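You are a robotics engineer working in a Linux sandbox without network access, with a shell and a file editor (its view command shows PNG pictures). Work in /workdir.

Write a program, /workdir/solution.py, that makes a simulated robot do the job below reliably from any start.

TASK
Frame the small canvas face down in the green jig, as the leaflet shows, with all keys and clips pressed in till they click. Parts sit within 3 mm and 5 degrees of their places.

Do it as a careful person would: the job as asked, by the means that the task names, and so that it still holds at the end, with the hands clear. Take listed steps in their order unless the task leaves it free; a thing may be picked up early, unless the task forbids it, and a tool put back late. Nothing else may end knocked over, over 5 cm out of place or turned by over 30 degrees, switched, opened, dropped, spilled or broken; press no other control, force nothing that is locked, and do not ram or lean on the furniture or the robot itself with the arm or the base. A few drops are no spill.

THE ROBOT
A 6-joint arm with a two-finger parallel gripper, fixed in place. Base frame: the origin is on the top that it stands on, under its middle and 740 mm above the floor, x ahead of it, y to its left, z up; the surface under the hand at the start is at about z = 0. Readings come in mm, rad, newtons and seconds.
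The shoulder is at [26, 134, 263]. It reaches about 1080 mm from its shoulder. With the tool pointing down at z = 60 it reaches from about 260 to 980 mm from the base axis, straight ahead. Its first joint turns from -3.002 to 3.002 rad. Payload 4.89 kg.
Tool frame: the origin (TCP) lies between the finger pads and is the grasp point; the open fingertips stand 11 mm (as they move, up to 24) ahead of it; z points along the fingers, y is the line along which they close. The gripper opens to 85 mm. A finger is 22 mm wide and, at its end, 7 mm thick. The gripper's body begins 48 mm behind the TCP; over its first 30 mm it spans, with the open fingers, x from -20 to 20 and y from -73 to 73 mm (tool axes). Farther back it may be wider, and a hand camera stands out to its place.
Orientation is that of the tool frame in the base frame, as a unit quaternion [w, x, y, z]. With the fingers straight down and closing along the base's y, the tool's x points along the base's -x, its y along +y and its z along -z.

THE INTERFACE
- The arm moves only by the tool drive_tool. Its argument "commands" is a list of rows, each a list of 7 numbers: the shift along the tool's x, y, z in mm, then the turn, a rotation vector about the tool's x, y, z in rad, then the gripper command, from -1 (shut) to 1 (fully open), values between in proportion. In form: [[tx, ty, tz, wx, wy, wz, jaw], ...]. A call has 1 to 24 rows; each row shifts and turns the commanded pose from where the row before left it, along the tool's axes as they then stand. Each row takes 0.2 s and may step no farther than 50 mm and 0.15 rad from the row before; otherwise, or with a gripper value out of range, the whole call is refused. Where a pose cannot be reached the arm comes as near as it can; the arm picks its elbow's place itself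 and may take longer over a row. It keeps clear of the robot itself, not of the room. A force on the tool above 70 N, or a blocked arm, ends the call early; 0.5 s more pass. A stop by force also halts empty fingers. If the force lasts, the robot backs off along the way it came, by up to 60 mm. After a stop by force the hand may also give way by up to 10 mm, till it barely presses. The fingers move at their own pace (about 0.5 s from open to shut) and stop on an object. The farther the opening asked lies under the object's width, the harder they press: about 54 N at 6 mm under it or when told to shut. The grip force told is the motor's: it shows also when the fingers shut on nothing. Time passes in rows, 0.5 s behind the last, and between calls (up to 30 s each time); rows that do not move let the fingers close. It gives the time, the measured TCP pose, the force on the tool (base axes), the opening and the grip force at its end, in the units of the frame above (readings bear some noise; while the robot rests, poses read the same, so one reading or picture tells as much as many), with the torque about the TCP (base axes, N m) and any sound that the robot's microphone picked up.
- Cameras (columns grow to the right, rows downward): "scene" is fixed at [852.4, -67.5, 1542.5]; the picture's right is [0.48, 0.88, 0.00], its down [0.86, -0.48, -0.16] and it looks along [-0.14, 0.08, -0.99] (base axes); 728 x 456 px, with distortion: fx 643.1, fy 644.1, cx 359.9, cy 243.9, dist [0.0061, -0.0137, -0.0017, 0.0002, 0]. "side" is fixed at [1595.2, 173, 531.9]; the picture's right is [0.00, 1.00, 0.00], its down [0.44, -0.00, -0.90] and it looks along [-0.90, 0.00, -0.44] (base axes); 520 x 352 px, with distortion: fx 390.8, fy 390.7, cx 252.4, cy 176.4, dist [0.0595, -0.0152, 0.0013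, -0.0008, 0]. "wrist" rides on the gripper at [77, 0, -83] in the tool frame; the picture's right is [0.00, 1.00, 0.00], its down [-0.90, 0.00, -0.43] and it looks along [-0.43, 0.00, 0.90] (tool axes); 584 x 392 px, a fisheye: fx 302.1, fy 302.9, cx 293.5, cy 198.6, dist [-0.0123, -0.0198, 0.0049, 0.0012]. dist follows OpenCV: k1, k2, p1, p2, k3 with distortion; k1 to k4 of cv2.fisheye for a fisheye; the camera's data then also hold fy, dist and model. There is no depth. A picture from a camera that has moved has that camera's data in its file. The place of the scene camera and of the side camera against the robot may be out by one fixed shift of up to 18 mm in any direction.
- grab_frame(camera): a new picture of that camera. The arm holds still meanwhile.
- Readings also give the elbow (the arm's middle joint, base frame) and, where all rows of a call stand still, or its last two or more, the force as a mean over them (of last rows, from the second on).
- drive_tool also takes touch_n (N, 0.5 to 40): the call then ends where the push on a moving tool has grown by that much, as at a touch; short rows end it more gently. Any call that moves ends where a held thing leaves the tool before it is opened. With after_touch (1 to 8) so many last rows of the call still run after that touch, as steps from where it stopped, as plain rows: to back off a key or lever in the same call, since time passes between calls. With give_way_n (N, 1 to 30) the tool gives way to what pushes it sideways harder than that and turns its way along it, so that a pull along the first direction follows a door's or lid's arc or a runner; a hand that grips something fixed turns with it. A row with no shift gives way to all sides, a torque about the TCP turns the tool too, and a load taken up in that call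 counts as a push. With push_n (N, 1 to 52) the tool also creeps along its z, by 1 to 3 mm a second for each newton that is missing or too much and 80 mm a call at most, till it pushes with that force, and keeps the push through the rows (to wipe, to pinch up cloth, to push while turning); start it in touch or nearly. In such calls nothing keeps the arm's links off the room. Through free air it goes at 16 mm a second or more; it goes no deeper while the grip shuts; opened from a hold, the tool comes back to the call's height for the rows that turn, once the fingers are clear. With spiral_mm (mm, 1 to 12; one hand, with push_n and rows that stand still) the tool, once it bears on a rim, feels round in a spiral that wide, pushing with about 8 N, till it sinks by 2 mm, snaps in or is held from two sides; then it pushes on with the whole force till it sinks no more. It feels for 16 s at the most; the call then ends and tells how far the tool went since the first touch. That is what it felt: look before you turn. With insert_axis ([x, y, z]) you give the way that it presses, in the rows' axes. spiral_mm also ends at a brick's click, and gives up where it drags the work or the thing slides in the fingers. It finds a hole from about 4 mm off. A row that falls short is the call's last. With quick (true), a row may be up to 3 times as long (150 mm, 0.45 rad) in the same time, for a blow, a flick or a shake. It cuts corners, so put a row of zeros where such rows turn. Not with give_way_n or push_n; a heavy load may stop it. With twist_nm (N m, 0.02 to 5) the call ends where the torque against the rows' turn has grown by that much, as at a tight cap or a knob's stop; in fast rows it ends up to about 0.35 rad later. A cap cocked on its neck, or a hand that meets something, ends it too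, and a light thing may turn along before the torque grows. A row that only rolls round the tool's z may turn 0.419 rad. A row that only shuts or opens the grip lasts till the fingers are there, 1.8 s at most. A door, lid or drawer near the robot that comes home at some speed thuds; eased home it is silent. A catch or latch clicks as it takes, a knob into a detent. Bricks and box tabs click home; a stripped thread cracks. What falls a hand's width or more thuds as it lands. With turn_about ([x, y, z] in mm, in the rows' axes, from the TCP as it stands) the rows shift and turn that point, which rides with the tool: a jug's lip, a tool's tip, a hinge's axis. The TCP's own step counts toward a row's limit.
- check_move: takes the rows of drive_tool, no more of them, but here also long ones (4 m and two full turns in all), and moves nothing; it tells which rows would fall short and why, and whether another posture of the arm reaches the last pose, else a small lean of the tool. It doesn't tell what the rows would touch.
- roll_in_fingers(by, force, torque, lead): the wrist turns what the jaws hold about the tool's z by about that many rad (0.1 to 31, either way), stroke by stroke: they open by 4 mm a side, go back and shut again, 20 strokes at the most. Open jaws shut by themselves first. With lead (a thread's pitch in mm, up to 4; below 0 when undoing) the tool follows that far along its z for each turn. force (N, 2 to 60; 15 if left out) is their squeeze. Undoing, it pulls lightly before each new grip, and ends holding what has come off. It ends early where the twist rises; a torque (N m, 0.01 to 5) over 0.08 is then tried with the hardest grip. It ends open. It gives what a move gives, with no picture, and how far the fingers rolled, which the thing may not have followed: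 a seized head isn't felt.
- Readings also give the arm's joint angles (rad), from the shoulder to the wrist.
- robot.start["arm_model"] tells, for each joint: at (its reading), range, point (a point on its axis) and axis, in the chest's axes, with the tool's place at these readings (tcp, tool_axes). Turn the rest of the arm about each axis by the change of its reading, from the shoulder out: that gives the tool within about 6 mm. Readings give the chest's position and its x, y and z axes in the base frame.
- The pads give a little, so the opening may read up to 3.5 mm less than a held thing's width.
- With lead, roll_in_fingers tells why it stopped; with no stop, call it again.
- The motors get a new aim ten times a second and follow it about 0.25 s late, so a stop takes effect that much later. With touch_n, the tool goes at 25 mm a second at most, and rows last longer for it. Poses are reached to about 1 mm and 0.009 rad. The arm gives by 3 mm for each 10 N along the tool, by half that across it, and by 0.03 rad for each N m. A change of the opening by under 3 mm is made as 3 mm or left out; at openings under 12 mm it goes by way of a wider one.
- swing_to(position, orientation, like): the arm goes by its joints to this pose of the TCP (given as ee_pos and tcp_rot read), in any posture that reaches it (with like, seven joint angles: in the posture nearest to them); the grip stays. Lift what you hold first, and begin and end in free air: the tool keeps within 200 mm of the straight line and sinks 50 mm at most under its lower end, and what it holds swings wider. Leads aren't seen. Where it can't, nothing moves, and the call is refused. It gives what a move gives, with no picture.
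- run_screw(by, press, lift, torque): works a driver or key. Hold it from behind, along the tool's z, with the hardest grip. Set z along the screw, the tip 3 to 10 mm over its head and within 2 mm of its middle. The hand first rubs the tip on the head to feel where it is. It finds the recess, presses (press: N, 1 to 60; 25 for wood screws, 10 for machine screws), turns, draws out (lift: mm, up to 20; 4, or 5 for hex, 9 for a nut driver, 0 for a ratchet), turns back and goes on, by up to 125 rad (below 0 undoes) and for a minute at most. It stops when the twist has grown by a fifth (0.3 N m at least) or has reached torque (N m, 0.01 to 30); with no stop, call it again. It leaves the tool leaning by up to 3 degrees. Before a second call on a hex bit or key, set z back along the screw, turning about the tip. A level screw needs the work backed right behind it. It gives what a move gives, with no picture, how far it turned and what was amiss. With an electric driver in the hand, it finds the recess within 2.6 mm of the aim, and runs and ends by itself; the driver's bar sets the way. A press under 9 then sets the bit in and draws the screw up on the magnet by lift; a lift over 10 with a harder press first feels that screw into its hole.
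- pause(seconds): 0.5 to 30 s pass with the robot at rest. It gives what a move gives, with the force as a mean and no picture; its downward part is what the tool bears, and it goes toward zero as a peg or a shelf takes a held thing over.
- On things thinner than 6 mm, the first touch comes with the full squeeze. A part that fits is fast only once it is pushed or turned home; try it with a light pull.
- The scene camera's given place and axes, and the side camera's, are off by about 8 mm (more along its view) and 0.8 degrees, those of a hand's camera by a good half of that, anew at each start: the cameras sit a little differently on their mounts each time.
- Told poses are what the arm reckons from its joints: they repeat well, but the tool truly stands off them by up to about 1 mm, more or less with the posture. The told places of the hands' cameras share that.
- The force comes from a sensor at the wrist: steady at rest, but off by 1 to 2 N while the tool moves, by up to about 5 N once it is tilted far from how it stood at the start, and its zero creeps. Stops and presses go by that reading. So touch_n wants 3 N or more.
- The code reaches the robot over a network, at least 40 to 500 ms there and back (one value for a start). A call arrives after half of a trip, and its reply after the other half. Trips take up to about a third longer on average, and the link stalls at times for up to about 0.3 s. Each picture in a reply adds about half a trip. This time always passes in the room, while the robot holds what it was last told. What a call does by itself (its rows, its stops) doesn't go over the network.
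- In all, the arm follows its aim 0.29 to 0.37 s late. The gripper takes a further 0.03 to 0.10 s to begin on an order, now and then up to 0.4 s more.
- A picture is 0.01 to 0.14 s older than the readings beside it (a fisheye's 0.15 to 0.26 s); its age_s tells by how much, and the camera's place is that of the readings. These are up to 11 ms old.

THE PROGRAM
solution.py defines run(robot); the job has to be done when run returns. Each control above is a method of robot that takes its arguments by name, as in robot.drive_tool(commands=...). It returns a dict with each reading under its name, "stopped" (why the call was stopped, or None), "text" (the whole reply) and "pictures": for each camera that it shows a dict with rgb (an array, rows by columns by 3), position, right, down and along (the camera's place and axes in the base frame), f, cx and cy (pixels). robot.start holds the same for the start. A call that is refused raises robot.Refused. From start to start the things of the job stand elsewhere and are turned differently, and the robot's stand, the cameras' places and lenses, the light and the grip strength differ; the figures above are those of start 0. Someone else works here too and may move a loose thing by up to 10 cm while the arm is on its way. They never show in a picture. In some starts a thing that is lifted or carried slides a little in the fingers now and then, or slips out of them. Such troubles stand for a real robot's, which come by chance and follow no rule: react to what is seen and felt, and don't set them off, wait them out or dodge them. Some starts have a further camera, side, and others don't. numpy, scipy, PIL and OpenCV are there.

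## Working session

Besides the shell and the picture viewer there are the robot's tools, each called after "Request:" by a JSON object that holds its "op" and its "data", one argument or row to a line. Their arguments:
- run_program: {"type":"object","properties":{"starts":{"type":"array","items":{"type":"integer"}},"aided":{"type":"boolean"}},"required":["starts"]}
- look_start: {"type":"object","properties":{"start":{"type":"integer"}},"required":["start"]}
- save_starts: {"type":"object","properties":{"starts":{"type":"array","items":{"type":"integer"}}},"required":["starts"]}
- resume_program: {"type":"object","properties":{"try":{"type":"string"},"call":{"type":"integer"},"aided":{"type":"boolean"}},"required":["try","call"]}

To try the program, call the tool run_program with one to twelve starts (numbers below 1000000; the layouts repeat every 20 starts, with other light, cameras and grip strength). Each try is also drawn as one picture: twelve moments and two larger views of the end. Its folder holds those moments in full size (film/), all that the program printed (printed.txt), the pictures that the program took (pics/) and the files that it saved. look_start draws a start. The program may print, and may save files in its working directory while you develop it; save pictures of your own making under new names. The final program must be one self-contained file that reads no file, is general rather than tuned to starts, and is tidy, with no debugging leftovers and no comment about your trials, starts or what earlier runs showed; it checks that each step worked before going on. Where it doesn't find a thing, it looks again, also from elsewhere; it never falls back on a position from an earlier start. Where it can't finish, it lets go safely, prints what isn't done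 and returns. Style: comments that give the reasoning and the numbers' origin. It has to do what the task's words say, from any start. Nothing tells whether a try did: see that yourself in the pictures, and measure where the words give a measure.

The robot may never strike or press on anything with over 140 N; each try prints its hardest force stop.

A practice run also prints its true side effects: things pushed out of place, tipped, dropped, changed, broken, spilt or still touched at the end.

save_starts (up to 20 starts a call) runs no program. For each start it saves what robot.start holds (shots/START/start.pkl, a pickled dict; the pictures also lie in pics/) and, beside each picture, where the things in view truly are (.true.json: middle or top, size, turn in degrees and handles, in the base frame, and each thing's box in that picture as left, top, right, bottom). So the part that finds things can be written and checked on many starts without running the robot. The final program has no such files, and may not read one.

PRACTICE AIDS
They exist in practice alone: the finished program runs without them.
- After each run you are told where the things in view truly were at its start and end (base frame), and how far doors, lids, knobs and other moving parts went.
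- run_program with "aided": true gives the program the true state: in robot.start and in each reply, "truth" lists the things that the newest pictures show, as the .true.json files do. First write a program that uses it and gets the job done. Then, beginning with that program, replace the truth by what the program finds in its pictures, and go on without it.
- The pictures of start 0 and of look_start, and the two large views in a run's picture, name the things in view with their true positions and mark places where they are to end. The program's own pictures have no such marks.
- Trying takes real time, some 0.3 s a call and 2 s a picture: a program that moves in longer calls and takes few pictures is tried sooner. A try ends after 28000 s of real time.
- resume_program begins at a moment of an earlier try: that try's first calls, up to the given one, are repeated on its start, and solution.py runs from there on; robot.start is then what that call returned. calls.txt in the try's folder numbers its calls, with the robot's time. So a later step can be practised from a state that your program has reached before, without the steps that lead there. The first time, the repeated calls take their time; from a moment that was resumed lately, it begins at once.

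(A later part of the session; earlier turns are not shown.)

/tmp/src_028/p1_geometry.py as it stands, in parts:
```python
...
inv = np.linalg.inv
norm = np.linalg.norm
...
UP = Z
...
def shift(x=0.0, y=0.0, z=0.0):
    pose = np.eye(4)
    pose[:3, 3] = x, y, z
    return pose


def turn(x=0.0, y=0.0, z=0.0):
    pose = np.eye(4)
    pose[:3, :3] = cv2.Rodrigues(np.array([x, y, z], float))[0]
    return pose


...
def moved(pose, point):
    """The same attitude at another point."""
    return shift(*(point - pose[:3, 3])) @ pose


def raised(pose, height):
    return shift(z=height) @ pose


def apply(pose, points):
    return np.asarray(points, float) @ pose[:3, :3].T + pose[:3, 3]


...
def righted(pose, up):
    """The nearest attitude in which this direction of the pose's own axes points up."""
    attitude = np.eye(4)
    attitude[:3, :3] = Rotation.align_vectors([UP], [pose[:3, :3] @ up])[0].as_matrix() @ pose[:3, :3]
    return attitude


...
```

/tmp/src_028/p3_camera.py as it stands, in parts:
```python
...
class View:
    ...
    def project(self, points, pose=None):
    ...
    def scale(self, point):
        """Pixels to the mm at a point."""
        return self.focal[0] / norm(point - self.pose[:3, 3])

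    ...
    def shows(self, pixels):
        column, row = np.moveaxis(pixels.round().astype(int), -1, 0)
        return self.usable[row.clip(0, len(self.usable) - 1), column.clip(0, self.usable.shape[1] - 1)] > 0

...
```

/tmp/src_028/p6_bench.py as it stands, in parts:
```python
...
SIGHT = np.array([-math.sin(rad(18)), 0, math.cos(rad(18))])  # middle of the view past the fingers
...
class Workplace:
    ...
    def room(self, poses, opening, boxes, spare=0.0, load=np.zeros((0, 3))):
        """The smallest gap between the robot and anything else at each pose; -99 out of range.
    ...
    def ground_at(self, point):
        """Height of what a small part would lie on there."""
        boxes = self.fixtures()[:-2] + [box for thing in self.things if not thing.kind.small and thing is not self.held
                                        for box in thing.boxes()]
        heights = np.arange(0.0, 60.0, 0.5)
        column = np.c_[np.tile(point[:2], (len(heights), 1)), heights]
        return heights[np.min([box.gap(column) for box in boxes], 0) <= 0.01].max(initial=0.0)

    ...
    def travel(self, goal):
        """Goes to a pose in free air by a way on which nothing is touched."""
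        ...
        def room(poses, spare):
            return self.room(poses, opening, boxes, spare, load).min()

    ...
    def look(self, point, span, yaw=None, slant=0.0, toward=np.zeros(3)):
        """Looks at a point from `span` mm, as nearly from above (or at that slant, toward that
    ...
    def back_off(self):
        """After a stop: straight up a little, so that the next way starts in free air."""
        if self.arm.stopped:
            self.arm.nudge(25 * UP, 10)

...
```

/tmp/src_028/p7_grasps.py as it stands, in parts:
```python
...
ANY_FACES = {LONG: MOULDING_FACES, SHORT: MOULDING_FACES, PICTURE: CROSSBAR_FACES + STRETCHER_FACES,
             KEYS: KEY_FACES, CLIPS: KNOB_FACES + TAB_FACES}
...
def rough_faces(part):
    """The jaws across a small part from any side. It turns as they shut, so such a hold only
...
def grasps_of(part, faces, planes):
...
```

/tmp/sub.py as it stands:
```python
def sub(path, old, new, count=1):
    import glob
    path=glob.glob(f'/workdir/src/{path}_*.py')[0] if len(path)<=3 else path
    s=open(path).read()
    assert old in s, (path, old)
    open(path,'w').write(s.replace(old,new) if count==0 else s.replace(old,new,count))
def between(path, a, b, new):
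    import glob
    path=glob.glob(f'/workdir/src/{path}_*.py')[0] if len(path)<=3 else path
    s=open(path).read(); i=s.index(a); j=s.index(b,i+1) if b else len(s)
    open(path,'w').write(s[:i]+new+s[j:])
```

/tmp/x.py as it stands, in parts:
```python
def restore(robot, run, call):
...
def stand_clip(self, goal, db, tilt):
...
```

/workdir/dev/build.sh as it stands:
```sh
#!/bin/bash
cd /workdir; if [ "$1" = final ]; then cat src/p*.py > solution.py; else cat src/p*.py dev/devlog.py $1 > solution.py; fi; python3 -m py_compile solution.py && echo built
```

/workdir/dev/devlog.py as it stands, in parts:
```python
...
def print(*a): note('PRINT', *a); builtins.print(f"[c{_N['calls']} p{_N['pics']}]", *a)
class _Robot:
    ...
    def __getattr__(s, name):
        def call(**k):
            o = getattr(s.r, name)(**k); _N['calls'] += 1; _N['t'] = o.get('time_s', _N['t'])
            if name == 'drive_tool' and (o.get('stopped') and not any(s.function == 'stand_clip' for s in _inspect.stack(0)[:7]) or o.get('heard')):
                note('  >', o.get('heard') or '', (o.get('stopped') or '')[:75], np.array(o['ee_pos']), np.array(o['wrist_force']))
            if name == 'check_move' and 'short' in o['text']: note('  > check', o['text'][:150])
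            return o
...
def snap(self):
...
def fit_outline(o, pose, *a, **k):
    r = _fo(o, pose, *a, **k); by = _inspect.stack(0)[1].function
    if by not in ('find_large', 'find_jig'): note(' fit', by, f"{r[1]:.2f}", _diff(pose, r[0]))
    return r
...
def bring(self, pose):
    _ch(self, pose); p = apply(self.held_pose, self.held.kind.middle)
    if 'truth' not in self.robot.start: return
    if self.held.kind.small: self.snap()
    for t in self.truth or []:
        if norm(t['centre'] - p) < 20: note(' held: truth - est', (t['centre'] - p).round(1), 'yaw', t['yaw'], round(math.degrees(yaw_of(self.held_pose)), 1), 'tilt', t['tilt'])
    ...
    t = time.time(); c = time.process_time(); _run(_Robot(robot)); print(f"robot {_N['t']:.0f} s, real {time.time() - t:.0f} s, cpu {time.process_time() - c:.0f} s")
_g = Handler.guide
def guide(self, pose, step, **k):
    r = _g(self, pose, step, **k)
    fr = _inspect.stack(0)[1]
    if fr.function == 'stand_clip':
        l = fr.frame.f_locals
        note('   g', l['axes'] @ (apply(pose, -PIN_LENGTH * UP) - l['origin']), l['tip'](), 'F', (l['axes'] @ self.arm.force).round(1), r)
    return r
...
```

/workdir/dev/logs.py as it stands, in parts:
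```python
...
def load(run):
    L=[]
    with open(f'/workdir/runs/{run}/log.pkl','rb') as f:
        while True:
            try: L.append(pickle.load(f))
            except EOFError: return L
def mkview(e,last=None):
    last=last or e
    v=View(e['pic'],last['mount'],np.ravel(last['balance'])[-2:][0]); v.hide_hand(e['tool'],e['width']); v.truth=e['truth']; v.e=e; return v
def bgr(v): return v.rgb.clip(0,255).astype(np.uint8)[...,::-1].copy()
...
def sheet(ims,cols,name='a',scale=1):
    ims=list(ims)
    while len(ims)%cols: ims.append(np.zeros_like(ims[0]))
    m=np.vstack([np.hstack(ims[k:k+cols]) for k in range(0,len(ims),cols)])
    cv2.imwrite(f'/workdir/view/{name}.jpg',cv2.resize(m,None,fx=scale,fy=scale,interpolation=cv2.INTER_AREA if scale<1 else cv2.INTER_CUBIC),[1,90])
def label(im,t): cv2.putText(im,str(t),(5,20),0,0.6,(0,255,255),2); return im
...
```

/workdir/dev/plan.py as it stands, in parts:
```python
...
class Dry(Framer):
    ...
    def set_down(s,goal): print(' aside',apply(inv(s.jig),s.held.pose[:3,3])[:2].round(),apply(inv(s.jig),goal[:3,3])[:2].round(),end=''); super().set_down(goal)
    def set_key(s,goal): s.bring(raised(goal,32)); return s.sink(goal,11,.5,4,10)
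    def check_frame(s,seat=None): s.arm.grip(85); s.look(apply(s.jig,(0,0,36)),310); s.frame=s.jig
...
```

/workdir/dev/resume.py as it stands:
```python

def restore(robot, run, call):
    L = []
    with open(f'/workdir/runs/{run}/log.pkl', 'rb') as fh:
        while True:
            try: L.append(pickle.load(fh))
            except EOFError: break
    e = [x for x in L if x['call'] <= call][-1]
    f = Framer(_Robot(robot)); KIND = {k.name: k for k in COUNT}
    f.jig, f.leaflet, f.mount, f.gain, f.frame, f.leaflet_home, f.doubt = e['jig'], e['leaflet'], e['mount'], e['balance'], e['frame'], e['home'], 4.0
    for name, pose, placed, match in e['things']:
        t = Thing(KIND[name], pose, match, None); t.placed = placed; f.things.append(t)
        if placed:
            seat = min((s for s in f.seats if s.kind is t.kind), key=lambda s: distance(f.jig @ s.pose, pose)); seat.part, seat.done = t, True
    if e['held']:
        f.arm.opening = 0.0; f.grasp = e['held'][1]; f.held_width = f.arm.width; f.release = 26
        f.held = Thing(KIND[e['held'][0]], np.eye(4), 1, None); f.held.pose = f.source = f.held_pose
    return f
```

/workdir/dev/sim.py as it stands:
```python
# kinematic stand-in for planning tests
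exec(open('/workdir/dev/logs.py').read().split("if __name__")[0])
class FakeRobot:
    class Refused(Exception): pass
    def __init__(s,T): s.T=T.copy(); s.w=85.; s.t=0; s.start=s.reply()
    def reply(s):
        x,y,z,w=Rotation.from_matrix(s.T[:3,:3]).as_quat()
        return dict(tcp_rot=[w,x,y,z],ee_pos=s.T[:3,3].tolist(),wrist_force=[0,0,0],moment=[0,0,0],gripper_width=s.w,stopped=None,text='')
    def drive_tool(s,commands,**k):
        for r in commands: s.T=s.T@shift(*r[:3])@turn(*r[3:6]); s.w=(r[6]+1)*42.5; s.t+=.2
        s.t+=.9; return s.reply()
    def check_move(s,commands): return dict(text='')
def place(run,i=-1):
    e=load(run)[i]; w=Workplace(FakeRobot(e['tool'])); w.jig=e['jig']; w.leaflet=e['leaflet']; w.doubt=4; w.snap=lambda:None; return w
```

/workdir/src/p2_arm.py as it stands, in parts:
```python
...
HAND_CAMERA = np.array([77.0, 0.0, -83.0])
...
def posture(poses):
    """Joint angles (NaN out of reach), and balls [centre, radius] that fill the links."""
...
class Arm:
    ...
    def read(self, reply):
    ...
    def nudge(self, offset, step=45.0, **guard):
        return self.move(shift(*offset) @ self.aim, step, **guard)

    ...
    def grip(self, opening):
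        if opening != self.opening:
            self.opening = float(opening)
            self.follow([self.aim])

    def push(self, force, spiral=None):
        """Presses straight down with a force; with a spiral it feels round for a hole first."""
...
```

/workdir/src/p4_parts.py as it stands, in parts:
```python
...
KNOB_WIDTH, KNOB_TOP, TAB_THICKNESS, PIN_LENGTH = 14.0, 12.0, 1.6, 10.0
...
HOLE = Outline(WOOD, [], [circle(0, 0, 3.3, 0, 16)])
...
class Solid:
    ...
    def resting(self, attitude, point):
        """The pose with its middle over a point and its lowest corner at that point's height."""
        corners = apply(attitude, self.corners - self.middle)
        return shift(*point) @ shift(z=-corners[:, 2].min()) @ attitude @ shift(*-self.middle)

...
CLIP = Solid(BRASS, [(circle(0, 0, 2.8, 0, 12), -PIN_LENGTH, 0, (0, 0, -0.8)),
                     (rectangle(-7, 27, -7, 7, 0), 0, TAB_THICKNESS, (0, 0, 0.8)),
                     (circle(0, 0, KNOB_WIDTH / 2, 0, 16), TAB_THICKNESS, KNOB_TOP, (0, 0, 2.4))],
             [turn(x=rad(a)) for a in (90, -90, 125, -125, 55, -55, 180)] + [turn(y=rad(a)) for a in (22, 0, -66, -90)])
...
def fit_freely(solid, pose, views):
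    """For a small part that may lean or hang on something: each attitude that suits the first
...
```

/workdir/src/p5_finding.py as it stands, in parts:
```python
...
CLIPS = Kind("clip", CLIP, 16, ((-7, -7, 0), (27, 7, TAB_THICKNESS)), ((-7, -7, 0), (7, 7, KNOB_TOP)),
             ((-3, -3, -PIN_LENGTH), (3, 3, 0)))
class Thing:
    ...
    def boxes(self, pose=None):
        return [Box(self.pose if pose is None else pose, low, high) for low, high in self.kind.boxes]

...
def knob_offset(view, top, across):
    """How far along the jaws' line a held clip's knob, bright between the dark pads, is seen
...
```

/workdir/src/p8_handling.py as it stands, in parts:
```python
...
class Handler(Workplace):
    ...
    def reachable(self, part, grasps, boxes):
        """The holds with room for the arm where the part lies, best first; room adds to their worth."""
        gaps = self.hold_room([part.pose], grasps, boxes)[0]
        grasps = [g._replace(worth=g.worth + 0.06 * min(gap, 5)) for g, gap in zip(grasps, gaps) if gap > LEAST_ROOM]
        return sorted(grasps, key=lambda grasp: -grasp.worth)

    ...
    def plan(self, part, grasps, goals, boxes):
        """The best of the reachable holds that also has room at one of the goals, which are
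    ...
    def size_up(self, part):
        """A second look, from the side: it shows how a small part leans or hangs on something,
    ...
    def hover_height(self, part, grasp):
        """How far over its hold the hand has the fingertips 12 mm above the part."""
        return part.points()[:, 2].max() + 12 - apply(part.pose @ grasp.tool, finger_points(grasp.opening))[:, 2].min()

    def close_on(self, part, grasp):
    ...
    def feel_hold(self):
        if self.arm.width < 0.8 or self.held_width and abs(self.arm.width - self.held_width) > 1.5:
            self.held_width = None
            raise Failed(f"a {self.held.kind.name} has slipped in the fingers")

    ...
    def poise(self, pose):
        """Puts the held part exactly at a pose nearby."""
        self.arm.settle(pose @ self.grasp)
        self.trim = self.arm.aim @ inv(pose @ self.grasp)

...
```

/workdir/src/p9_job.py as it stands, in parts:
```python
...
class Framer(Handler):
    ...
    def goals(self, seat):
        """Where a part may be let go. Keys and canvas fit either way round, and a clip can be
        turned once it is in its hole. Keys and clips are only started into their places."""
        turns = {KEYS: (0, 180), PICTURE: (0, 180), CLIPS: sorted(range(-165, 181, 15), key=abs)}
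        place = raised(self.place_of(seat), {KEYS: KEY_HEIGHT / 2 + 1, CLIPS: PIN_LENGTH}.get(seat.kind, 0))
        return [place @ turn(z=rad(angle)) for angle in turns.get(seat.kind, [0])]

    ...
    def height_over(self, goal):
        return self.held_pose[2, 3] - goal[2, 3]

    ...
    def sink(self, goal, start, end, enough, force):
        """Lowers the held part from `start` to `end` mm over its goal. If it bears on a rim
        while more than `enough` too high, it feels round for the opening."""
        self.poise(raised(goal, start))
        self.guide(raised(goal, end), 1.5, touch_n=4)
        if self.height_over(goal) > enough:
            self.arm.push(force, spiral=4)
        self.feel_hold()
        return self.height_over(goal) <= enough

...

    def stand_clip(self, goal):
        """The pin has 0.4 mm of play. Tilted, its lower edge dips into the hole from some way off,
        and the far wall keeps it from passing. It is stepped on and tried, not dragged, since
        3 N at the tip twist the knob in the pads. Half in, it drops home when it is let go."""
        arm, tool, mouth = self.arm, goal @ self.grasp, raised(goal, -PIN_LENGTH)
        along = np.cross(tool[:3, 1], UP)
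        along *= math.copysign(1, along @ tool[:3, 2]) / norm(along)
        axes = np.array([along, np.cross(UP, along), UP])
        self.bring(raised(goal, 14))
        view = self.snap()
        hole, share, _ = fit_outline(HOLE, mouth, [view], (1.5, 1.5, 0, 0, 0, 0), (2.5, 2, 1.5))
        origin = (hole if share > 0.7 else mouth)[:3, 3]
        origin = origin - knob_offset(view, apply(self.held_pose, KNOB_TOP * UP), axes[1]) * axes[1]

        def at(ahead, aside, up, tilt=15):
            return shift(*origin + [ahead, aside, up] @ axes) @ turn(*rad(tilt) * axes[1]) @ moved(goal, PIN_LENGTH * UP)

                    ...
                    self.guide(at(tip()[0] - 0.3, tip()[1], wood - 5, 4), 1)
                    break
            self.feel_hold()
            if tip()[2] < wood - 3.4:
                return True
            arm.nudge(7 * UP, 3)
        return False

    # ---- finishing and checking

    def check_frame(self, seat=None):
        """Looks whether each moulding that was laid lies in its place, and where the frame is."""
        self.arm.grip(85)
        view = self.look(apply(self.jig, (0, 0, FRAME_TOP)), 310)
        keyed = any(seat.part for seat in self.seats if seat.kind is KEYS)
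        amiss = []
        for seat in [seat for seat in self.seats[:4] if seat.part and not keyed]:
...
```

```bash
cd /workdir; cat > /tmp/e8.py <<'EOF'
exec(open('/tmp/sub.py').read())
sub('p9','''        turned once it is in its hole. Keys and clips are only started into their places."""''',
'''        turned once it is in its hole. A key is held by its upper half, so it goes half in."""''')
sub('p9','CLIPS: PIN_LENGTH}','CLIPS: 1.0}')
between('p9','    def stand_clip(self, goal):','    # ---- finishing and checking','''    def stand_clip(self, goal):
        """The pin has 0.4 mm of play. Between the fingers the camera sees both hole and knob."""
        self.bring(raised(goal, PIN_LENGTH + 14))
        view, across = self.snap(), self.arm.pose[:3, 1]
        hole, share, _ = fit_outline(HOLE, raised(goal, -1), [view], (1.5, 1.5, 0, 0, 0, 0), (2.5, 2, 1.5))
        off = knob_offset(view, apply(self.held_pose, KNOB_TOP * UP), across) * across
        return self.sink(shift(*-off) @ raised(hole, 1) if share > 0.7 else goal, PIN_LENGTH + 3, 1.5, 4, 7)

''')
sub('p9','''        self.poise(raised(goal, start))
        self.guide(raised(goal, end), 1.5, touch_n=4)
        if self.height_over(goal) > enough:
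            self.arm.push(force, spiral=4)''','''        self.poise(raised(goal, start))
        unloaded = self.arm.force[2]  # the sensor is off by up to 5 N with the hand tilted far
        self.guide(raised(goal, end), 1.2, touch_n=4)
        if self.height_over(goal) > enough:
            self.arm.push(max(force + unloaded, 2.0), spiral=4)''')
between('/workdir/dev/devlog.py','_g = Handler.guide','','')
sub('/workdir/dev/devlog.py',"(o.get('stopped') and not any(s.function == 'stand_clip' for s in _inspect.stack(0)[:7]) or o.get('heard'))","(o.get('stopped') or o.get('heard'))")
sub('/workdir/dev/devlog.py',"    if self.held.kind.small: self.snap()\n","    if self.held.kind.small: return\n")
sub('/workdir/dev/plan.py',"    def set_key(s,goal)","    def size_up(s,part): pass\n    def stand_clip(s,goal): s.bring(raised(goal,24)); print(f' j5 {posture(s.arm.pose[None])[0][0,4]:.1f}',end=''); return s.sink(goal,13,1.5,4,7)\n    def set_key(s,goal)")
EOF
python3 /tmp/e8.py; export OMP_NUM_THREADS=1 OPENBLAS_NUM_THREADS=1; time python3 dev/plan.py | cut -c1-700
```

```text
== 0 cpu 38 robot 861 calls 396: LEAF [([-57.0, 248.0], 3), ([-50.0, 245.0], -6)] [cl 1.21 0 aside [221. 268.] [341. 330.] [lo 1.22 0 [lo 1.12 0 [sh 1.22 0 [sh 0.94 15 [ke 0.95 0 [ke 0.95 0 [ke 0.95 0 LEAF [([-50.0, 245.0], -6), ([70.0, 260.0], 0)] [cl 1.19 0 aside [341. 330.] [361. 270.] [ke R0.42 45 aside [527. 231.] [340. 100.] [ke 0.92 0 [ca 0.73 15 [cl 0.77 15 j5 0.7 turn [cl 0.77 15 j5 1.3 turn [cl 0.58 15 j5 2.4 turn [cl 1.30 0 aside [186. 206.] [196. 209.] [cl 0.77 15 j5 1.0 turn LEAF [([70.0, 260.0], 0), ([-57.0, 248.0], 3)]
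== 1 cpu 15 robot 737 calls 357: [lo 1.22 0 [lo 1.04 0 [sh 1.22 0 [sh 1.22 0 [ke 0.95 0 [ke 0.95 0 [ke 0.86 0 LEAF [([0.0, 272.0], 0), ([30.0, 272.0], 0)] [ke 0.53 45 aside [525. 201.] [380. 260.] [ke 0.92 0 [ca 1.22 0 [cl 0.77 15 j5 0.7 turn [cl 0.73 15 j5 1.3 turn [cl 0.71 15 j5 2.6 turn [cl 0.40 45 aside [555.  39.] [304. -69.] [cl 0.77 15 j5 1.0 turn LEAF [([30.0, 272.0], 0), ([0.0, 272.0], 0)]
== 2 cpu 23 robot 841 calls 395: LEAF [([-75.0, 214.0], 10), ([-5.0, 245.0], -6)] [cl 1.30 0 aside [223. 264.] [329. 255.] [lo 1.22 0 [lo 0.94 15 [sh 1.22 0 [sh 1.04 0 [ke 0.95 0 [ke 0.95 0 [ke 0.95 0 [ke 0.74 0 [ca 0.75 15 [cl 0.77 15 j5 0.8 turn [cl 0.86 15 aside [323. 352.] [328. 266.] [cl 0.77 15 j5 1.9 turn LEAF [([-5.0, 245.0], -6), ([40.0, 245.0], -6)] [cl R0.46 30 aside [512. 229.] [410. 262.] [cl 0.77 15 j5 2.4 turn [cl 1.21 0 aside [205. 161.] [232.  95.] [cl 0.77 15 j5 1.0 turn LEAF [([40.0, 245.0], -6), ([-75.0, 214.0], 10)]
== 3 cpu 25 robot 876 calls 409: LEAF [([-48.0, 224.0], 3), ([-65.0, 230.0], -6)] [lo 1.22 0 [lo 0.94 15 [sh 1.22 0 [sh 1.04 0 [ke 0.95 0 [ke 0.74 0 [ke R0.77 0 aside [ 66. 165.] [200. 200.] [ke 0.92 0 LEAF [([-65.0, 230.0], -6), ([-50.0, 245.0], -6)] [cl R0.25 30 aside [169. 315.] [233. 233.] [ke R0.46 45 aside [540. 151.] [380. 260.] [ke 0.92 0 [ca 1.22 0 [cl 0.77 15 j5 0.6 turn [cl 1.30 0 aside [233. 233.] [233. 247.] [cl 0.77 15 j5 1.8 turn [cl 0.94 0 aside [388. 332.] [313. 327.] [cl 0.77 15 j5 2.6 turn [cl 0.65 30 aside [547.  22.] [370.  60.] [cl 0.77 15 j5 0.9 turn LEAF [([-50.0, 245.0], -6), ([-48.0, 224.0], 3)]
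== 4 cpu 26 robot 844 calls 392: LEAF [([-86.0, 249.0], -4), ([-50.0, 245.0], -6)] [cl R0.49 30 aside [186. 332.] [236. 249.] [lo 1.22 0 [lo 1.04 0 [sh 1.22 0 [sh 0.94 15 [ke 0.95 0 [ke 0.54 45 aside [431.  86.] [260.  80.] [ke 0.92 0 LEAF [([-50.0, 245.0], -6), ([-5.0, 245.0], -6)] [ke 0.84 45 aside [512. 102.] [380. 260.] [ke 0.92 0 [ke 1.22 30 aside [263. 395.] [340. 300.] [ke 0.76 0 [ca 0.96 0 [cl 0.77 15 j5 0.7 turn [cl 0.77 15 j5 1.3 turn [cl 0.77 15 j5 2.6 turn [cl 0.77 15 j5 1.0 turn LEAF [([-5.0, 245.0], -6), ([-86.0, 249.0], -4)]
== 5 cpu 15 robot 758 calls 366: [lo 1.22 0 [lo 1.22 0 [sh 1.22 0 [sh 0.94 15 [ke 0.95 0 [ke 0.95 0 [ke 0.89 0 [ke 0.64 15 [ca 0.95 0 [cl 0.77 15 j5 0.7 turn [cl 1.21 0 aside [230. 242.] [192. 226.] [cl 0.77 15 j5 1.3 turn [cl R0.73 0 aside [274. 310.] [345. 311.] [cl 0.77 15 j5 2.6 turn LEAF [([0.0, 272.0], 0), ([40.0, 275.0], 0)] [cl R0.42 45 aside [522. 239.] [389. 256.] [cl 0.77 15 j5 1.0 turn LEAF [([40.0, 275.0], 0), ([0.0, 272.0], 0)]
== 6 cpu 15 robot 663 calls 331: [lo 1.04 0 [lo 1.04 0 [sh 1.22 0 [sh 1.22 0 [ke 0.95 0 [ke 0.95 0 [ke 0.95 0 [ke 0.95 0 [ca 1.04 0 aside [416. -85.] [400. 320.] [ca 1.19 0 [cl 0.77 15 j5 0.8 turn [cl 0.77 15 j5 1.9 turn [cl 0.77 15 j5 1.3 turn [cl R0.15 45 aside [465. 105.] [370.  37.] [cl 0.74 15 j5 1.1 turn
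== 7 cpu 18 robot 604 calls 296: [lo 1.22 0 [lo 1.22 0 [sh 1.22 0 [sh 1.04 0 [ke 0.95 0 [ke 0.95 0 [ke 0.53 15 [ke R0.35 30 aside [432. 136.] [380. 120.] [ke 0.79 0 [ca 1.04 0 aside [409. -55.] [360. -60.] [ca 1.03 0 [cl 0.77 15 j5 0.8 turn [cl 0.77 15 j5 1.9 turn [cl 0.68 15 j5 1.3 turntrying again: a clip cannot be taken where it lies
trying again: a clip cannot be taken where it lies
FAILED a clip cannot be taken where it lies

== 8 cpu 27 robot 864 calls 395: LEAF [([-87.0, 209.0], 4), ([-12.0, 224.0], 4)] [ke 1.73 0 aside [168. 216.] [260. 260.] [lo 1.22 0 [lo 1.22 0 [sh 1.22 0 [sh 0.94 15 [ke 0.92 0 [ke 0.78 0 [ke 0.50 15 LEAF [([-12.0, 224.0], 4), ([10.0, 245.0], -6)] [ke 1.12 45 aside [517. 132.] [340. 100.] [ke 0.92 0 [ca 0.49 15 [cl 0.77 15 j5 0.7 turn [cl 0.77 15 j5 1.3 turn [cl 0.86 15 aside [270. 327.] [333. 268.] [cl 0.77 15 j5 2.6 turn [cl 1.10 0 aside [377. 320.] [334.  92.] [cl 0.77 15 j5 1.0 turn LEAF [([10.0, 245.0], -6), ([-87.0, 209.0], 4)]
== 9 cpu 23 robot 780 calls 378: [lo 1.22 0 [lo 1.20 0 [sh 1.22 0 [sh 1.22 0 [ke 0.95 0 LEAF [([-59.0, 241.0], 7), ([-50.0, 260.0], 0)] [cl R0.73 0 aside [-29. 173.] [  9. 204.] [ke 0.95 0 [ke 0.50 15 [ke R0.47 45 aside [465.  55.] [300.  60.] [ke 0.92 0 [ca 1.04 0 aside [ 372. -119.] [-300.  -80.] [ca 1.19 0 [cl 0.77 15 j5 0.6 turn [cl 0.77 15 j5 1.1 turn [cl 0.77 15 j5 2.8 turn [cl 0.86 15 aside [274. 372.] [273. 347.] [cl 0.77 15 j5 0.9 turn LEAF [([-50.0, 260.0], 0), ([-59.0, 241.0], 7)]
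== 10 cpu 8 robot 719 calls 340: [lo 1.22 0 [lo 0.81 15 [sh 1.04 0 [sh 0.94 15 [ke 0.95 0 [ke 0.95 0 [ke 0.95 0 [ke 0.95 0 [ca 1.22 0 [cl 0.77 15 j5 0.6 turn [cl 0.77 15 j5 1.8 turn [cl 0.65 30 aside [546. 120.] [369. 105.] [cl 0.77 15 j5 2.6 turn [cl 0.86 15 aside [461. 248.] [390. 259.] [cl 0.77 15 j5 0.9 turn
== 12 cpu 12 robot 755 calls 367: [lo 1.22 0 [lo 0.94 15 [sh 1.22 0 [sh 1.22 0 [ke 0.95 0 [ke 0.95 0 [ke 0.95 0 [ke 0.75 0 [ca 1.06 0 [cl 0.77 15 j5 0.8 turn [cl 1.21 0 aside [ 35. 224.] [ 36. 209.] [cl 0.77 15 j5 1.9 turn LEAF [([11.0, 262.0], 1), ([25.0, 275.0], 0)] [cl 0.44 45 aside [496. 296.] [388. 286.] [cl 0.77 15 j5 2.4 turn [cl 0.74 0 aside [177.  75.] [231.  77.] [cl 0.77 15 j5 0.6 turn LEAF [([25.0, 275.0], 0), ([11.0, 262.0], 1)]
== 13 cpu 24 robot 837 calls 393: [lo 1.22 0 [lo 1.22 0 [sh 1.22 0 [sh 1.22 0 [ke 0.95 0 [ke 0.83 0 LEAF [([-0.0, 218.0], 1), ([-5.0, 245.0], -6)] [cl R0.47 0 aside [121. 165.] [350. 259.] [ke R0.31 45 aside [532.   6.] [-40. 200.] [ke 0.92 0 [ke 1.12 45 aside [496.  97.] [-40. 200.] [ke 0.92 0 [ca 1.22 0 [cl 0.77 15 j5 0.7 turn [cl 0.77 15 j5 1.3 turn [cl 1.21 0 aside [417. 362.] [347. 267.] [cl 0.77 15 j5 2.6 turn [cl 1.19 0 aside [164. 162.] [233.  93.] [cl 0.77 15 j5 1.0 turn LEAF [([-5.0, 245.0], -6), ([-0.0, 218.0], 1)]
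== 14 cpu 11 robot 738 calls 347: [lo 1.22 0 [lo 1.11 0 [sh 1.22 0 [sh 1.04 0 [ke 0.95 0 [ke 0.95 0 [ke 0.83 0 [ke 0.97 15 aside [239. 310.] [240. 280.] [ke 0.80 0 [ca 0.73 15 [cl 0.77 15 j5 0.6 turn [cl 0.77 15 j5 1.1 turn [cl 1.30 0 aside [293.  88.] [278.  90.] [cl 0.77 15 j5 2.8 turn [cl 1.30 0 aside [352. 254.] [312. 266.] [cl 0.77 15 j5 0.9 turn
== 15 cpu 24 robot 896 calls 414: LEAF [([-65.0, 260.0], 0), ([-35.0, 260.0], 0)] [lo 1.22 0 [lo 1.22 0 [sh 1.22 0 [sh 1.22 0 [ke 0.95 0 [ke 0.83 0 LEAF [([-35.0, 260.0], 0), ([-20.0, 260.0], 0)] [ke 0.56 15 LEAF [([-20.0, 260.0], 0), ([10.0, 245.0], -6)] [cl 0.86 15 aside [311. 333.] [360. 270.] [ke 0.94 45 aside [528. 130.] [340. 100.] [ke 0.92 0 [ca 1.22 0 [cl 0.77 15 j5 0.7 turn [cl 1.21 0 aside [153. 180.] [245.  91.] [cl 0.77 15 j5 1.3 turn [cl 1.30 0 aside [360. 270.] [365. 271.] [cl 0.77 15 j5 2.6 turn [cl 1.21 0 aside [ 73. 212.] [-11. 205.] [cl 0.77 15 j5 1.0 turn LEAF [([10.0, 245.0], -6), ([-65.0, 260.0], 0)]
== 16 cpu 15 robot 743 calls 358: [lo 1.22 0 [lo 1.04 0 [sh 1.22 0 [sh 1.04 0 [ke 0.95 0 [ke 0.95 0 LEAF [([6.0, 262.0], 0), ([51.0, 262.0], 0)] [cl R0.73 0 aside [275. 301.] [323. 271.] [ke 0.53 15 [ke 0.98 45 aside [535. 218.] [420. 260.] [ke 0.92 0 [ca 1.22 0 [cl 1.25 22 j5 1.6 [cl 0.77 15 j5 1.9 turn [cl 0.77 15 j5 2.4 turn [cl 1.30 0 aside [323. 271.] [383. 271.] [cl 0.77 15 j5 1.1 turn LEAF [([51.0, 262.0], 0), ([6.0, 262.0], 0)]
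== 17 cpu 40 robot 905 calls 422: LEAF [([-50.0, 244.0], -3), ([-50.0, 245.0], -6)] [lo 1.22 0 [lo 0.81 15 [sh 1.22 0 [sh 1.04 0 [ke 0.95 0 [ke 0.83 0 LEAF [([-50.0, 245.0], -6), ([-5.0, 245.0], -6)] [ke 0.94 58 aside [505. 132.] [340. 100.] [ke 0.92 0 LEAF [([-5.0, 245.0], -6), ([55.0, 245.0], -6)] [cl 1.21 0 aside [275. 258.] [372. 253.] [ke R0.40 45 aside [562. 123.] [340. 100.] [ke 0.92 0 [ca 0.96 0 [cl 0.77 15 j5 0.7 turn [cl 1.21 0 aside [440.  79.] [349.  83.] [cl 0.77 15 j5 1.3 turn [cl 1.30 0 aside [372. 253.] [332.  93.] [cl 0.77 15 j5 2.4 turn [cl 1.30 0 aside [436. 267.] [331.  95.] [cl 0.77 15 j5 1.0 turn LEAF [([55.0, 245.0], -6), ([-50.0, 244.0], -3)]
== 18 cpu 26 robot 947 calls 423: LEAF [([-45.0, 213.0], 2), ([-5.0, 245.0], -6)] [ke R0.21 45 aside [174. 282.] [320. 260.] [ke R0.37 15 aside [ 98. 161.] [360. 300.] [ke 1.14 15 aside [244. 296.] [380. 360.] [lo 1.22 0 [lo 1.22 0 [sh 1.22 0 [sh 1.04 0 [ke 0.95 0 [ke 0.92 0 [ke 0.90 0 [ke 0.92 0 [ca 1.11 0 [cl 0.77 15 j5 0.8 turn LEAF [([-5.0, 245.0], -6), ([40.0, 245.0], -6)] [cl R0.42 45 aside [551.  65.] [394.  72.] [cl 0.77 15 j5 1.9 turn [cl R0.49 30 aside [553.  -5.] [403.  71.] [cl 0.77 15 j5 2.4 turn [cl 0.86 15 aside [486. 285.] [369. 265.] [cl 0.77 15 j5 1.0 turn LEAF [([40.0, 245.0], -6), ([-45.0, 213.0], 2)]
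== 19 cpu 7 robot 680 calls 326: [lo 1.22 0 [lo 1.04 0 [sh 1.22 0 [sh 0.94 15 [ke 0.95 0 [ke 0.95 0 [ke 0.88 0 [ke 0.68 0 [ca 0.73 15 [cl 0.77 15 j5 0.6 turn [cl 0.77 15 j5 1.8 turn [cl 0.77 15 j5 2.6 turn [cl 1.30 0 aside [ 228. -100.] [250. -97.] [cl 0.77 15 j5 0.9 turn
real	3m18.161s
user	6m24.769s
sys	0m4.120s
```

```bash
cd /workdir; export OMP_NUM_THREADS=1 OPENBLAS_NUM_THREADS=1; cat > /tmp/c1.py <<'EOF'
exec(open('dev/sim.py').read())
ims=[]
for run,idx,P in [('019_start7',range(60,100),(173,744,17)),('019_start12',range(109,125),(288,277,47))]:
    L=load(run); P=np.array(P,float); n=0
    for i in idx:
        if i>=len(L): break
        e=L[i]; v=mkview(e)
        if not v.shows(v.project(P)) or v.scale(P)<1.2: continue
        k=int(2*32*v.scale(P)); im=bgr(v); n+=1
        if n>7: break
        ims.append(label(cv2.resize(cv2.getRectSubPix(im,(k,k),tuple(map(float,v.project(P)))),(220,220),interpolation=cv2.INTER_CUBIC),f"{i} {v.scale(P):.1f}"))
        print(run,i,e['by'][:50],[(t['centre'],t['yaw'],t['tilt']) for t in e['truth'] if norm(t['centre']-P)<15 and t['name']=='canvas clip'])
sheet(ims,7)
EOF
python3 /tmp/c1.py
```

```text
019_start7 70 take<fetch<fill<next_part<persist<assemble [([173.0, 744.0, 17.0], 74.0, 5)]
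019_start7 73 look<inspect<fetch<fill<next_part<persist<assemble [([173.0, 744.0, 17.0], 74.0, 5)]
019_start7 74 look<size_up<inspect<fetch<fill<next_part<persist [([173.0, 744.0, 17.0], 74.0, 5)]
019_start7 87 look<inspect<fetch<fill<next_part<persist<assemble [([173.0, 744.0, 17.0], 74.0, 5)]
019_start7 91 look<inspect<fetch<fill<next_part<persist<assemble [([173.0, 744.0, 17.0], 74.0, 5)]
019_start7 95 look<inspect<fetch<fill<next_part<persist<assemble [([173.0, 744.0, 17.0], 74.0, 5)]
019_start7 99 look<inspect<fetch<fill<next_part<persist<assemble [([173.0, 744.0, 17.0], 74.0, 5)]
019_start12 110 look<inspect<fetch<fill<next_part<persist<assemble [([289.0, 279.0, 47.0], 145.0, 180)]
019_start12 111 take<fetch<fill<next_part<persist<assemble [([289.0, 279.0, 47.0], 145.0, 180)]
019_start12 112 look<inspect<fetch<fill<next_part<persist<assemble [([288.0, 276.0, 47.0], 145.0, 180)]
019_start12 113 look<size_up<inspect<fetch<fill<next_part<persist [([288.0, 276.0, 47.0], 145.0, 180)]
019_start12 114 take<fetch<fill<next_part<persist<assemble [([288.0, 276.0, 47.0], 145.0, 180)]
```

View /workdir/view/a.jpg

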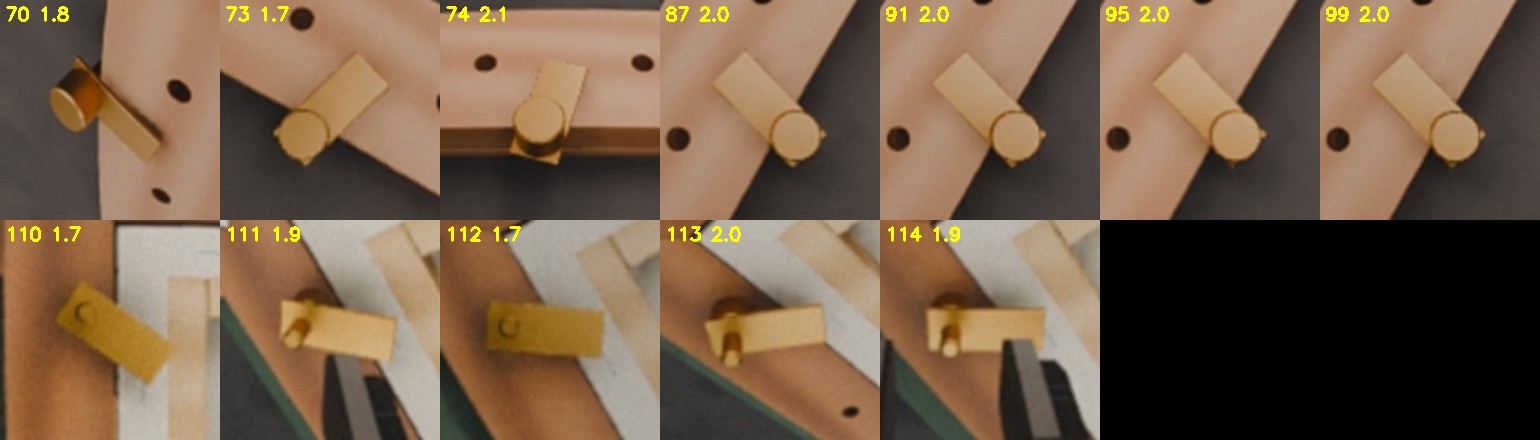

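```bash
cd /workdir; cat > /tmp/exp.py <<'EOF'
def run(robot):
    e = robot.start['ee_pos']
    name, call = ('019_start12', 551) if e[1] > 300 else ('019_start0', 855)
    f = restore(robot, name, call); arm = f.arm
    rng = np.random.default_rng(call)
    part = f.held; f.things = [t for t in f.things if t.placed or not t.kind.small] + [part]
    for k in range(14):
        try:
            for _ in range(20):
                x, y = [(rng.uniform(-160, 160), rng.uniform(-130, 130)), (rng.uniform(-140, 140), rng.choice([-108, 108])), (rng.uniform(150, 200), rng.uniform(-130, 130))][k % 3]
                up = rng.choice([0, 0, 1]); att = righted(f.held_pose, Z) if k == 0 else moved(f.held_pose, np.zeros(3))
                tool = moved(turn(z=rng.uniform(-1, 1)) @ turn(*rng.normal(size=3) * 0.5) @ att, apply(f.jig, (x, y, rng.uniform(68, 85)))) @ f.grasp
                if f.room([tool], 30, f.boxes(), 5)[0] > 0:
                    try: f.travel(tool); break
                    except Failed: pass
            arm.grip(40); f.held = None; arm.nudge(30 * UP); arm.grip(85)
            v = f.look(apply(f.jig, (x, y, 20)), 340)
            known = [t.point for t in f.things if t.placed]
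            P = min((np.array(t['centre']) for t in v.truth if t['name'] == 'canvas clip' and min(norm(t['centre'] - q) for q in known) > 8), key=lambda p: norm(p - apply(f.jig, (x, y, 20))))
            a = f.look(P, 175); side = turn(z=rng.uniform(0, 6))[:3, :3] @ X
            b = f.look(P, 150, slant=0.6, toward=0.4 * side); c = f.look(P, 150, slant=0.6, toward=-0.4 * side)
            t = min(a.truth, key=lambda t: norm(t['centre'] - P)); print('DROP', k, v.index, apply(inv(f.jig), P).round(), t['yaw'], t['tilt'])
            for j in range(5):
                try:
                    guess = CLIP.resting(np.eye(4), np.r_[P[:2], f.ground_at(P)])
                    part.pose, m = fit_freely(CLIP, guess, [[a, b], [b, c], [c, a]][j % 3]); part.view = a
                    print('   ', round(m, 2), (part.point - P).round(), part.pose[2, :3].round(1))
                    g = f.reachable(part, grasps_of(part, ANY_FACES[CLIPS] * (j < 2) + rough_faces(part), []), f.boxes(part))
                    if not g: print('   no hold'); continue
                    arm.grip(g[0].opening); f.travel(raised(part.pose @ g[0].tool, f.hover_height(part, g[0]))); f.close_on(part, g[0]); arm.nudge(25 * UP, 8); f.feel_hold(); break
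                except Failed as e:
                    print('   ', e); f.held = None; f.back_off(); arm.grip(85); a = f.look(P, 175)
                    P = np.array(min((t for t in a.truth if t['name'] == 'canvas clip'), key=lambda t: norm(t['centre'] - P))['centre'])
                    b = f.look(P, 150, slant=0.6, toward=0.4 * side); c = f.look(P, 150, slant=0.6, toward=-0.4 * side)
            else: break
        except Failed as e: print(k, e); break
EOF
cat dev/resume.py /tmp/exp.py > /tmp/x.py; dev/build.sh /tmp/x.py; python3 - <<'EOF'
import pickle
exec(open('/workdir/dev/sim.py').read())
for r,c in (('019_start12',551),('019_start0',855)):
    print([ (e['call'],e['tool'][:3,3].round()) for e in load(r) if abs(e['call']-c)<4])
EOF
```

```text
built
[(551, array([244., 380.,  80.]))]
[(855, array([516.,  -1.,  80.]))]
```

Request:
{"op": "resume_program", "data": {
  "try": "019_start12",
  "call": 551,
  "aided": true
}}

```text
start 12: the program ran to its end; ended at 743 s after 45 calls; force stops 0; side effects: none; picture: runs/031_start12/film.png
truly, at the start (base frame, mm): long frame moulding middle [350.0, 160.0, 12.0], turned 179.0 degrees; short frame moulding middle [391.0, 12.0, 12.0], turned -179.0 degrees; long frame moulding middle [321.0, 94.0, 12.0], turned 2.0 degrees; short frame moulding middle [418.0, -68.0, 12.0], turned -1.0 degrees; small canvas middle [426.0, 749.0, 9.0], turned 90.0 degrees; dovetail key middle [275.0, 779.0, 8.0], turned -113.0 degrees; canvas clip middle [127.0, 443.0, 7.0], turned 154.0 degrees; dovetail key middle [267.0, 670.0, 8.0], turned -61.0 degrees; canvas clip middle [58.0, 892.0, 7.0], turned 76.0 degrees; dovetail key middle [93.0, 716.0, 8.0], turned 96.0 degrees; canvas clip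 middle [267.0, 586.0, 9.0], turned 70.0 degrees; dovetail key middle [121.0, 561.0, 8.0], turned -150.0 degrees; canvas clip middle [27.0, 685.0, 7.0], turned 128.0 degrees; leaflet middle [-14.0, 410.0, 133.0], turned 91.0 degrees; clip holder middle [170.0, 760.0, 8.0], turned 90.0 degrees
truly, at the end (base frame, mm): long frame moulding middle [240.0, 400.0, 24.0], turned -90.0 degrees; short frame moulding middle [345.0, 534.0, 24.0], turned 180.0 degrees; long frame moulding middle [450.0, 400.0, 24.0], turned 90.0 degrees; short frame moulding middle [345.0, 265.0, 24.0], turned 0.0 degrees; small canvas middle [345.0, 399.0, 27.0], turned 90.0 degrees; dovetail key middle [237.0, 262.0, 28.0], turned -90.0 degrees; canvas clip middle [127.0, 443.0, 7.0], turned 154.0 degrees; dovetail key middle [454.0, 538.0, 28.0], turned -89.0 degrees; canvas clip middle [58.0, 892.0, 7.0], turned 76.0 degrees; dovetail key middle [453.0, 261.0, 28.0], turned 0.0 degrees; canvas clip middle [267.0, 586.0, 9.0], turned 70.0 degrees; dovetail key middle [237.0, 538.0, 28.0], turned -180.0 degrees; canvas clip middle [437.0, 558.0, 37.0], turned -1.0 degrees; clip holder middle [170.0, 760.0, 8.0], turned 90.0 degrees
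[c21 p4] DROP 0 0 [161. -92.  37.] -2.0 50
[c21 p4]     0.34 [13. -8. -2.] [ 0.4 -0.8  0.4]
[c32 p4]     the fingers met something beside a clip
[c45 p7]     0.53 [ 15. -22. -20.] [-0.3  0.1  0.9]
[c45 p7]    no hold
[c45 p7]     0.32 [ 12. -11. -12.] [-0.2 -0.8  0.5]
[c45 p7]    no hold
[c45 p7]     0.47 [ 10. -11.  -1.] [ 0.5 -0.  -0.9]
[c45 p7]    no hold
[c45 p7]     0.53 [ 15. -22. -20.] [-0.3  0.1  0.9]
[c45 p7]    no hold
```

Request:
{"op": "resume_program", "data": {
  "try": "019_start0",
  "call": 855,
  "aided": true
}}

```text
start 0: the program ran to its end; ended at 1335 s after 119 calls; force stops 0; side effects: frame clip2 on the floor; picture: runs/032_start0/film.png
truly, at the start (base frame, mm): long frame moulding middle [391.0, -26.0, 12.0], turned 136.0 degrees; short frame moulding middle [298.0, -134.0, 12.0], turned 134.0 degrees; long frame moulding middle [387.0, -135.0, 12.0], turned -46.0 degrees; short frame moulding middle [267.0, -258.0, 12.0], turned -25.0 degrees; small canvas middle [940.0, 392.0, 9.0], turned -121.0 degrees; dovetail key middle [782.0, 244.0, 8.0], turned -44.0 degrees; canvas clip middle [482.0, 278.0, 7.0], turned -42.0 degrees; dovetail key middle [807.0, 645.0, 8.0], turned 75.0 degrees; canvas clip middle [686.0, 357.0, 7.0], turned -128.0 degrees; dovetail key middle [816.0, 212.0, 8.0], turned 86.0 degrees; canvas clip middle [594.0, 388.0, 7.0], turned 110.0 degrees; dovetail key middle [610.0, 496.0, 8.0], turned 46.0 degrees; canvas clip middle [561.0, 464.0, 7.0], turned -150.0 degrees; leaflet middle [310.0, 310.0, 133.0], turned 48.0 degrees; clip holder middle [728.0, 488.0, 8.0], turned 45.0 degrees
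truly, at the end (base frame, mm): long frame moulding middle [524.0, 184.0, 24.0], turned -135.0 degrees; short frame moulding middle [503.0, 15.0, 24.0], turned -45.0 degrees; long frame moulding middle [672.0, 36.0, 24.0], turned 45.0 degrees; short frame moulding middle [693.0, 205.0, 24.0], turned 135.0 degrees; small canvas middle [597.0, 109.0, 27.0], turned -135.0 degrees; dovetail key middle [619.0, 284.0, 28.0], turned -46.0 degrees; canvas clip middle [687.0, 199.0, 37.0], turned 137.0 degrees; dovetail key middle [424.0, 88.0, 28.0], turned 45.0 degrees; canvas clip middle [530.0, 178.0, 37.0], turned -136.0 degrees; dovetail key middle [772.0, 131.0, 28.0], turned 45.0 degrees; canvas clip middle [810.0, -449.0, -733.0], turned -13.0 degrees; dovetail key middle [577.0, -64.0, 28.0], turned -45.0 degrees; canvas clip middle [666.0, 42.0, 37.0], turned 45.0 degrees
[c21 p4] DROP 0 0 [-82.  94.  43.] 136.0 91
[c21 p4]     0.86 [-1.  1.  0.] [ 0.1  1.  -0.1]
[c58 p8] DROP 1 4 [ -24. -165.   11.] 152.0 180
[c58 p8]     0.96 [-0. -0. -1.] [-0.  0. -1.]
[c93 p12] DROP 2 8 [227.  -3.   7.] 34.0 90
[c93 p12]     0.95 [-0.  1.  0.] [ 0. -1.  0.]
[c119 p13] 3 no place to look from
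```

```bash
cd /workdir; export OMP_NUM_THREADS=1 OPENBLAS_NUM_THREADS=1; cat > /tmp/c1.py <<'EOF'
exec(open('dev/sim.py').read())
ims=[]
for run,idx in [('031_start12',range(0,7)),('032_start0',range(0,12))]:
    L=load(run)
    for i in idx:
        e=L[i]; v=mkview(e); ref=mkview(L[min(i//4*4+1,len(L)-1)])
        P=min((np.array(t['centre']) for t in ref.truth if t['name']=='canvas clip'),key=lambda p:norm(ref.project(p)-ref.project(apply(ref.e['tool'],HAND_CAMERA+175*SIGHT))))
        k=int(2*32*v.scale(P)); im=bgr(v)
        ims.append(label(cv2.resize(cv2.getRectSubPix(im,(k,k),tuple(map(float,v.project(P)))),(200,200),interpolation=cv2.INTER_CUBIC),f"{i} {v.scale(P):.1f}"))
sheet(ims,7)
EOF
python3 /tmp/c1.py
```

```text
(no output)
```

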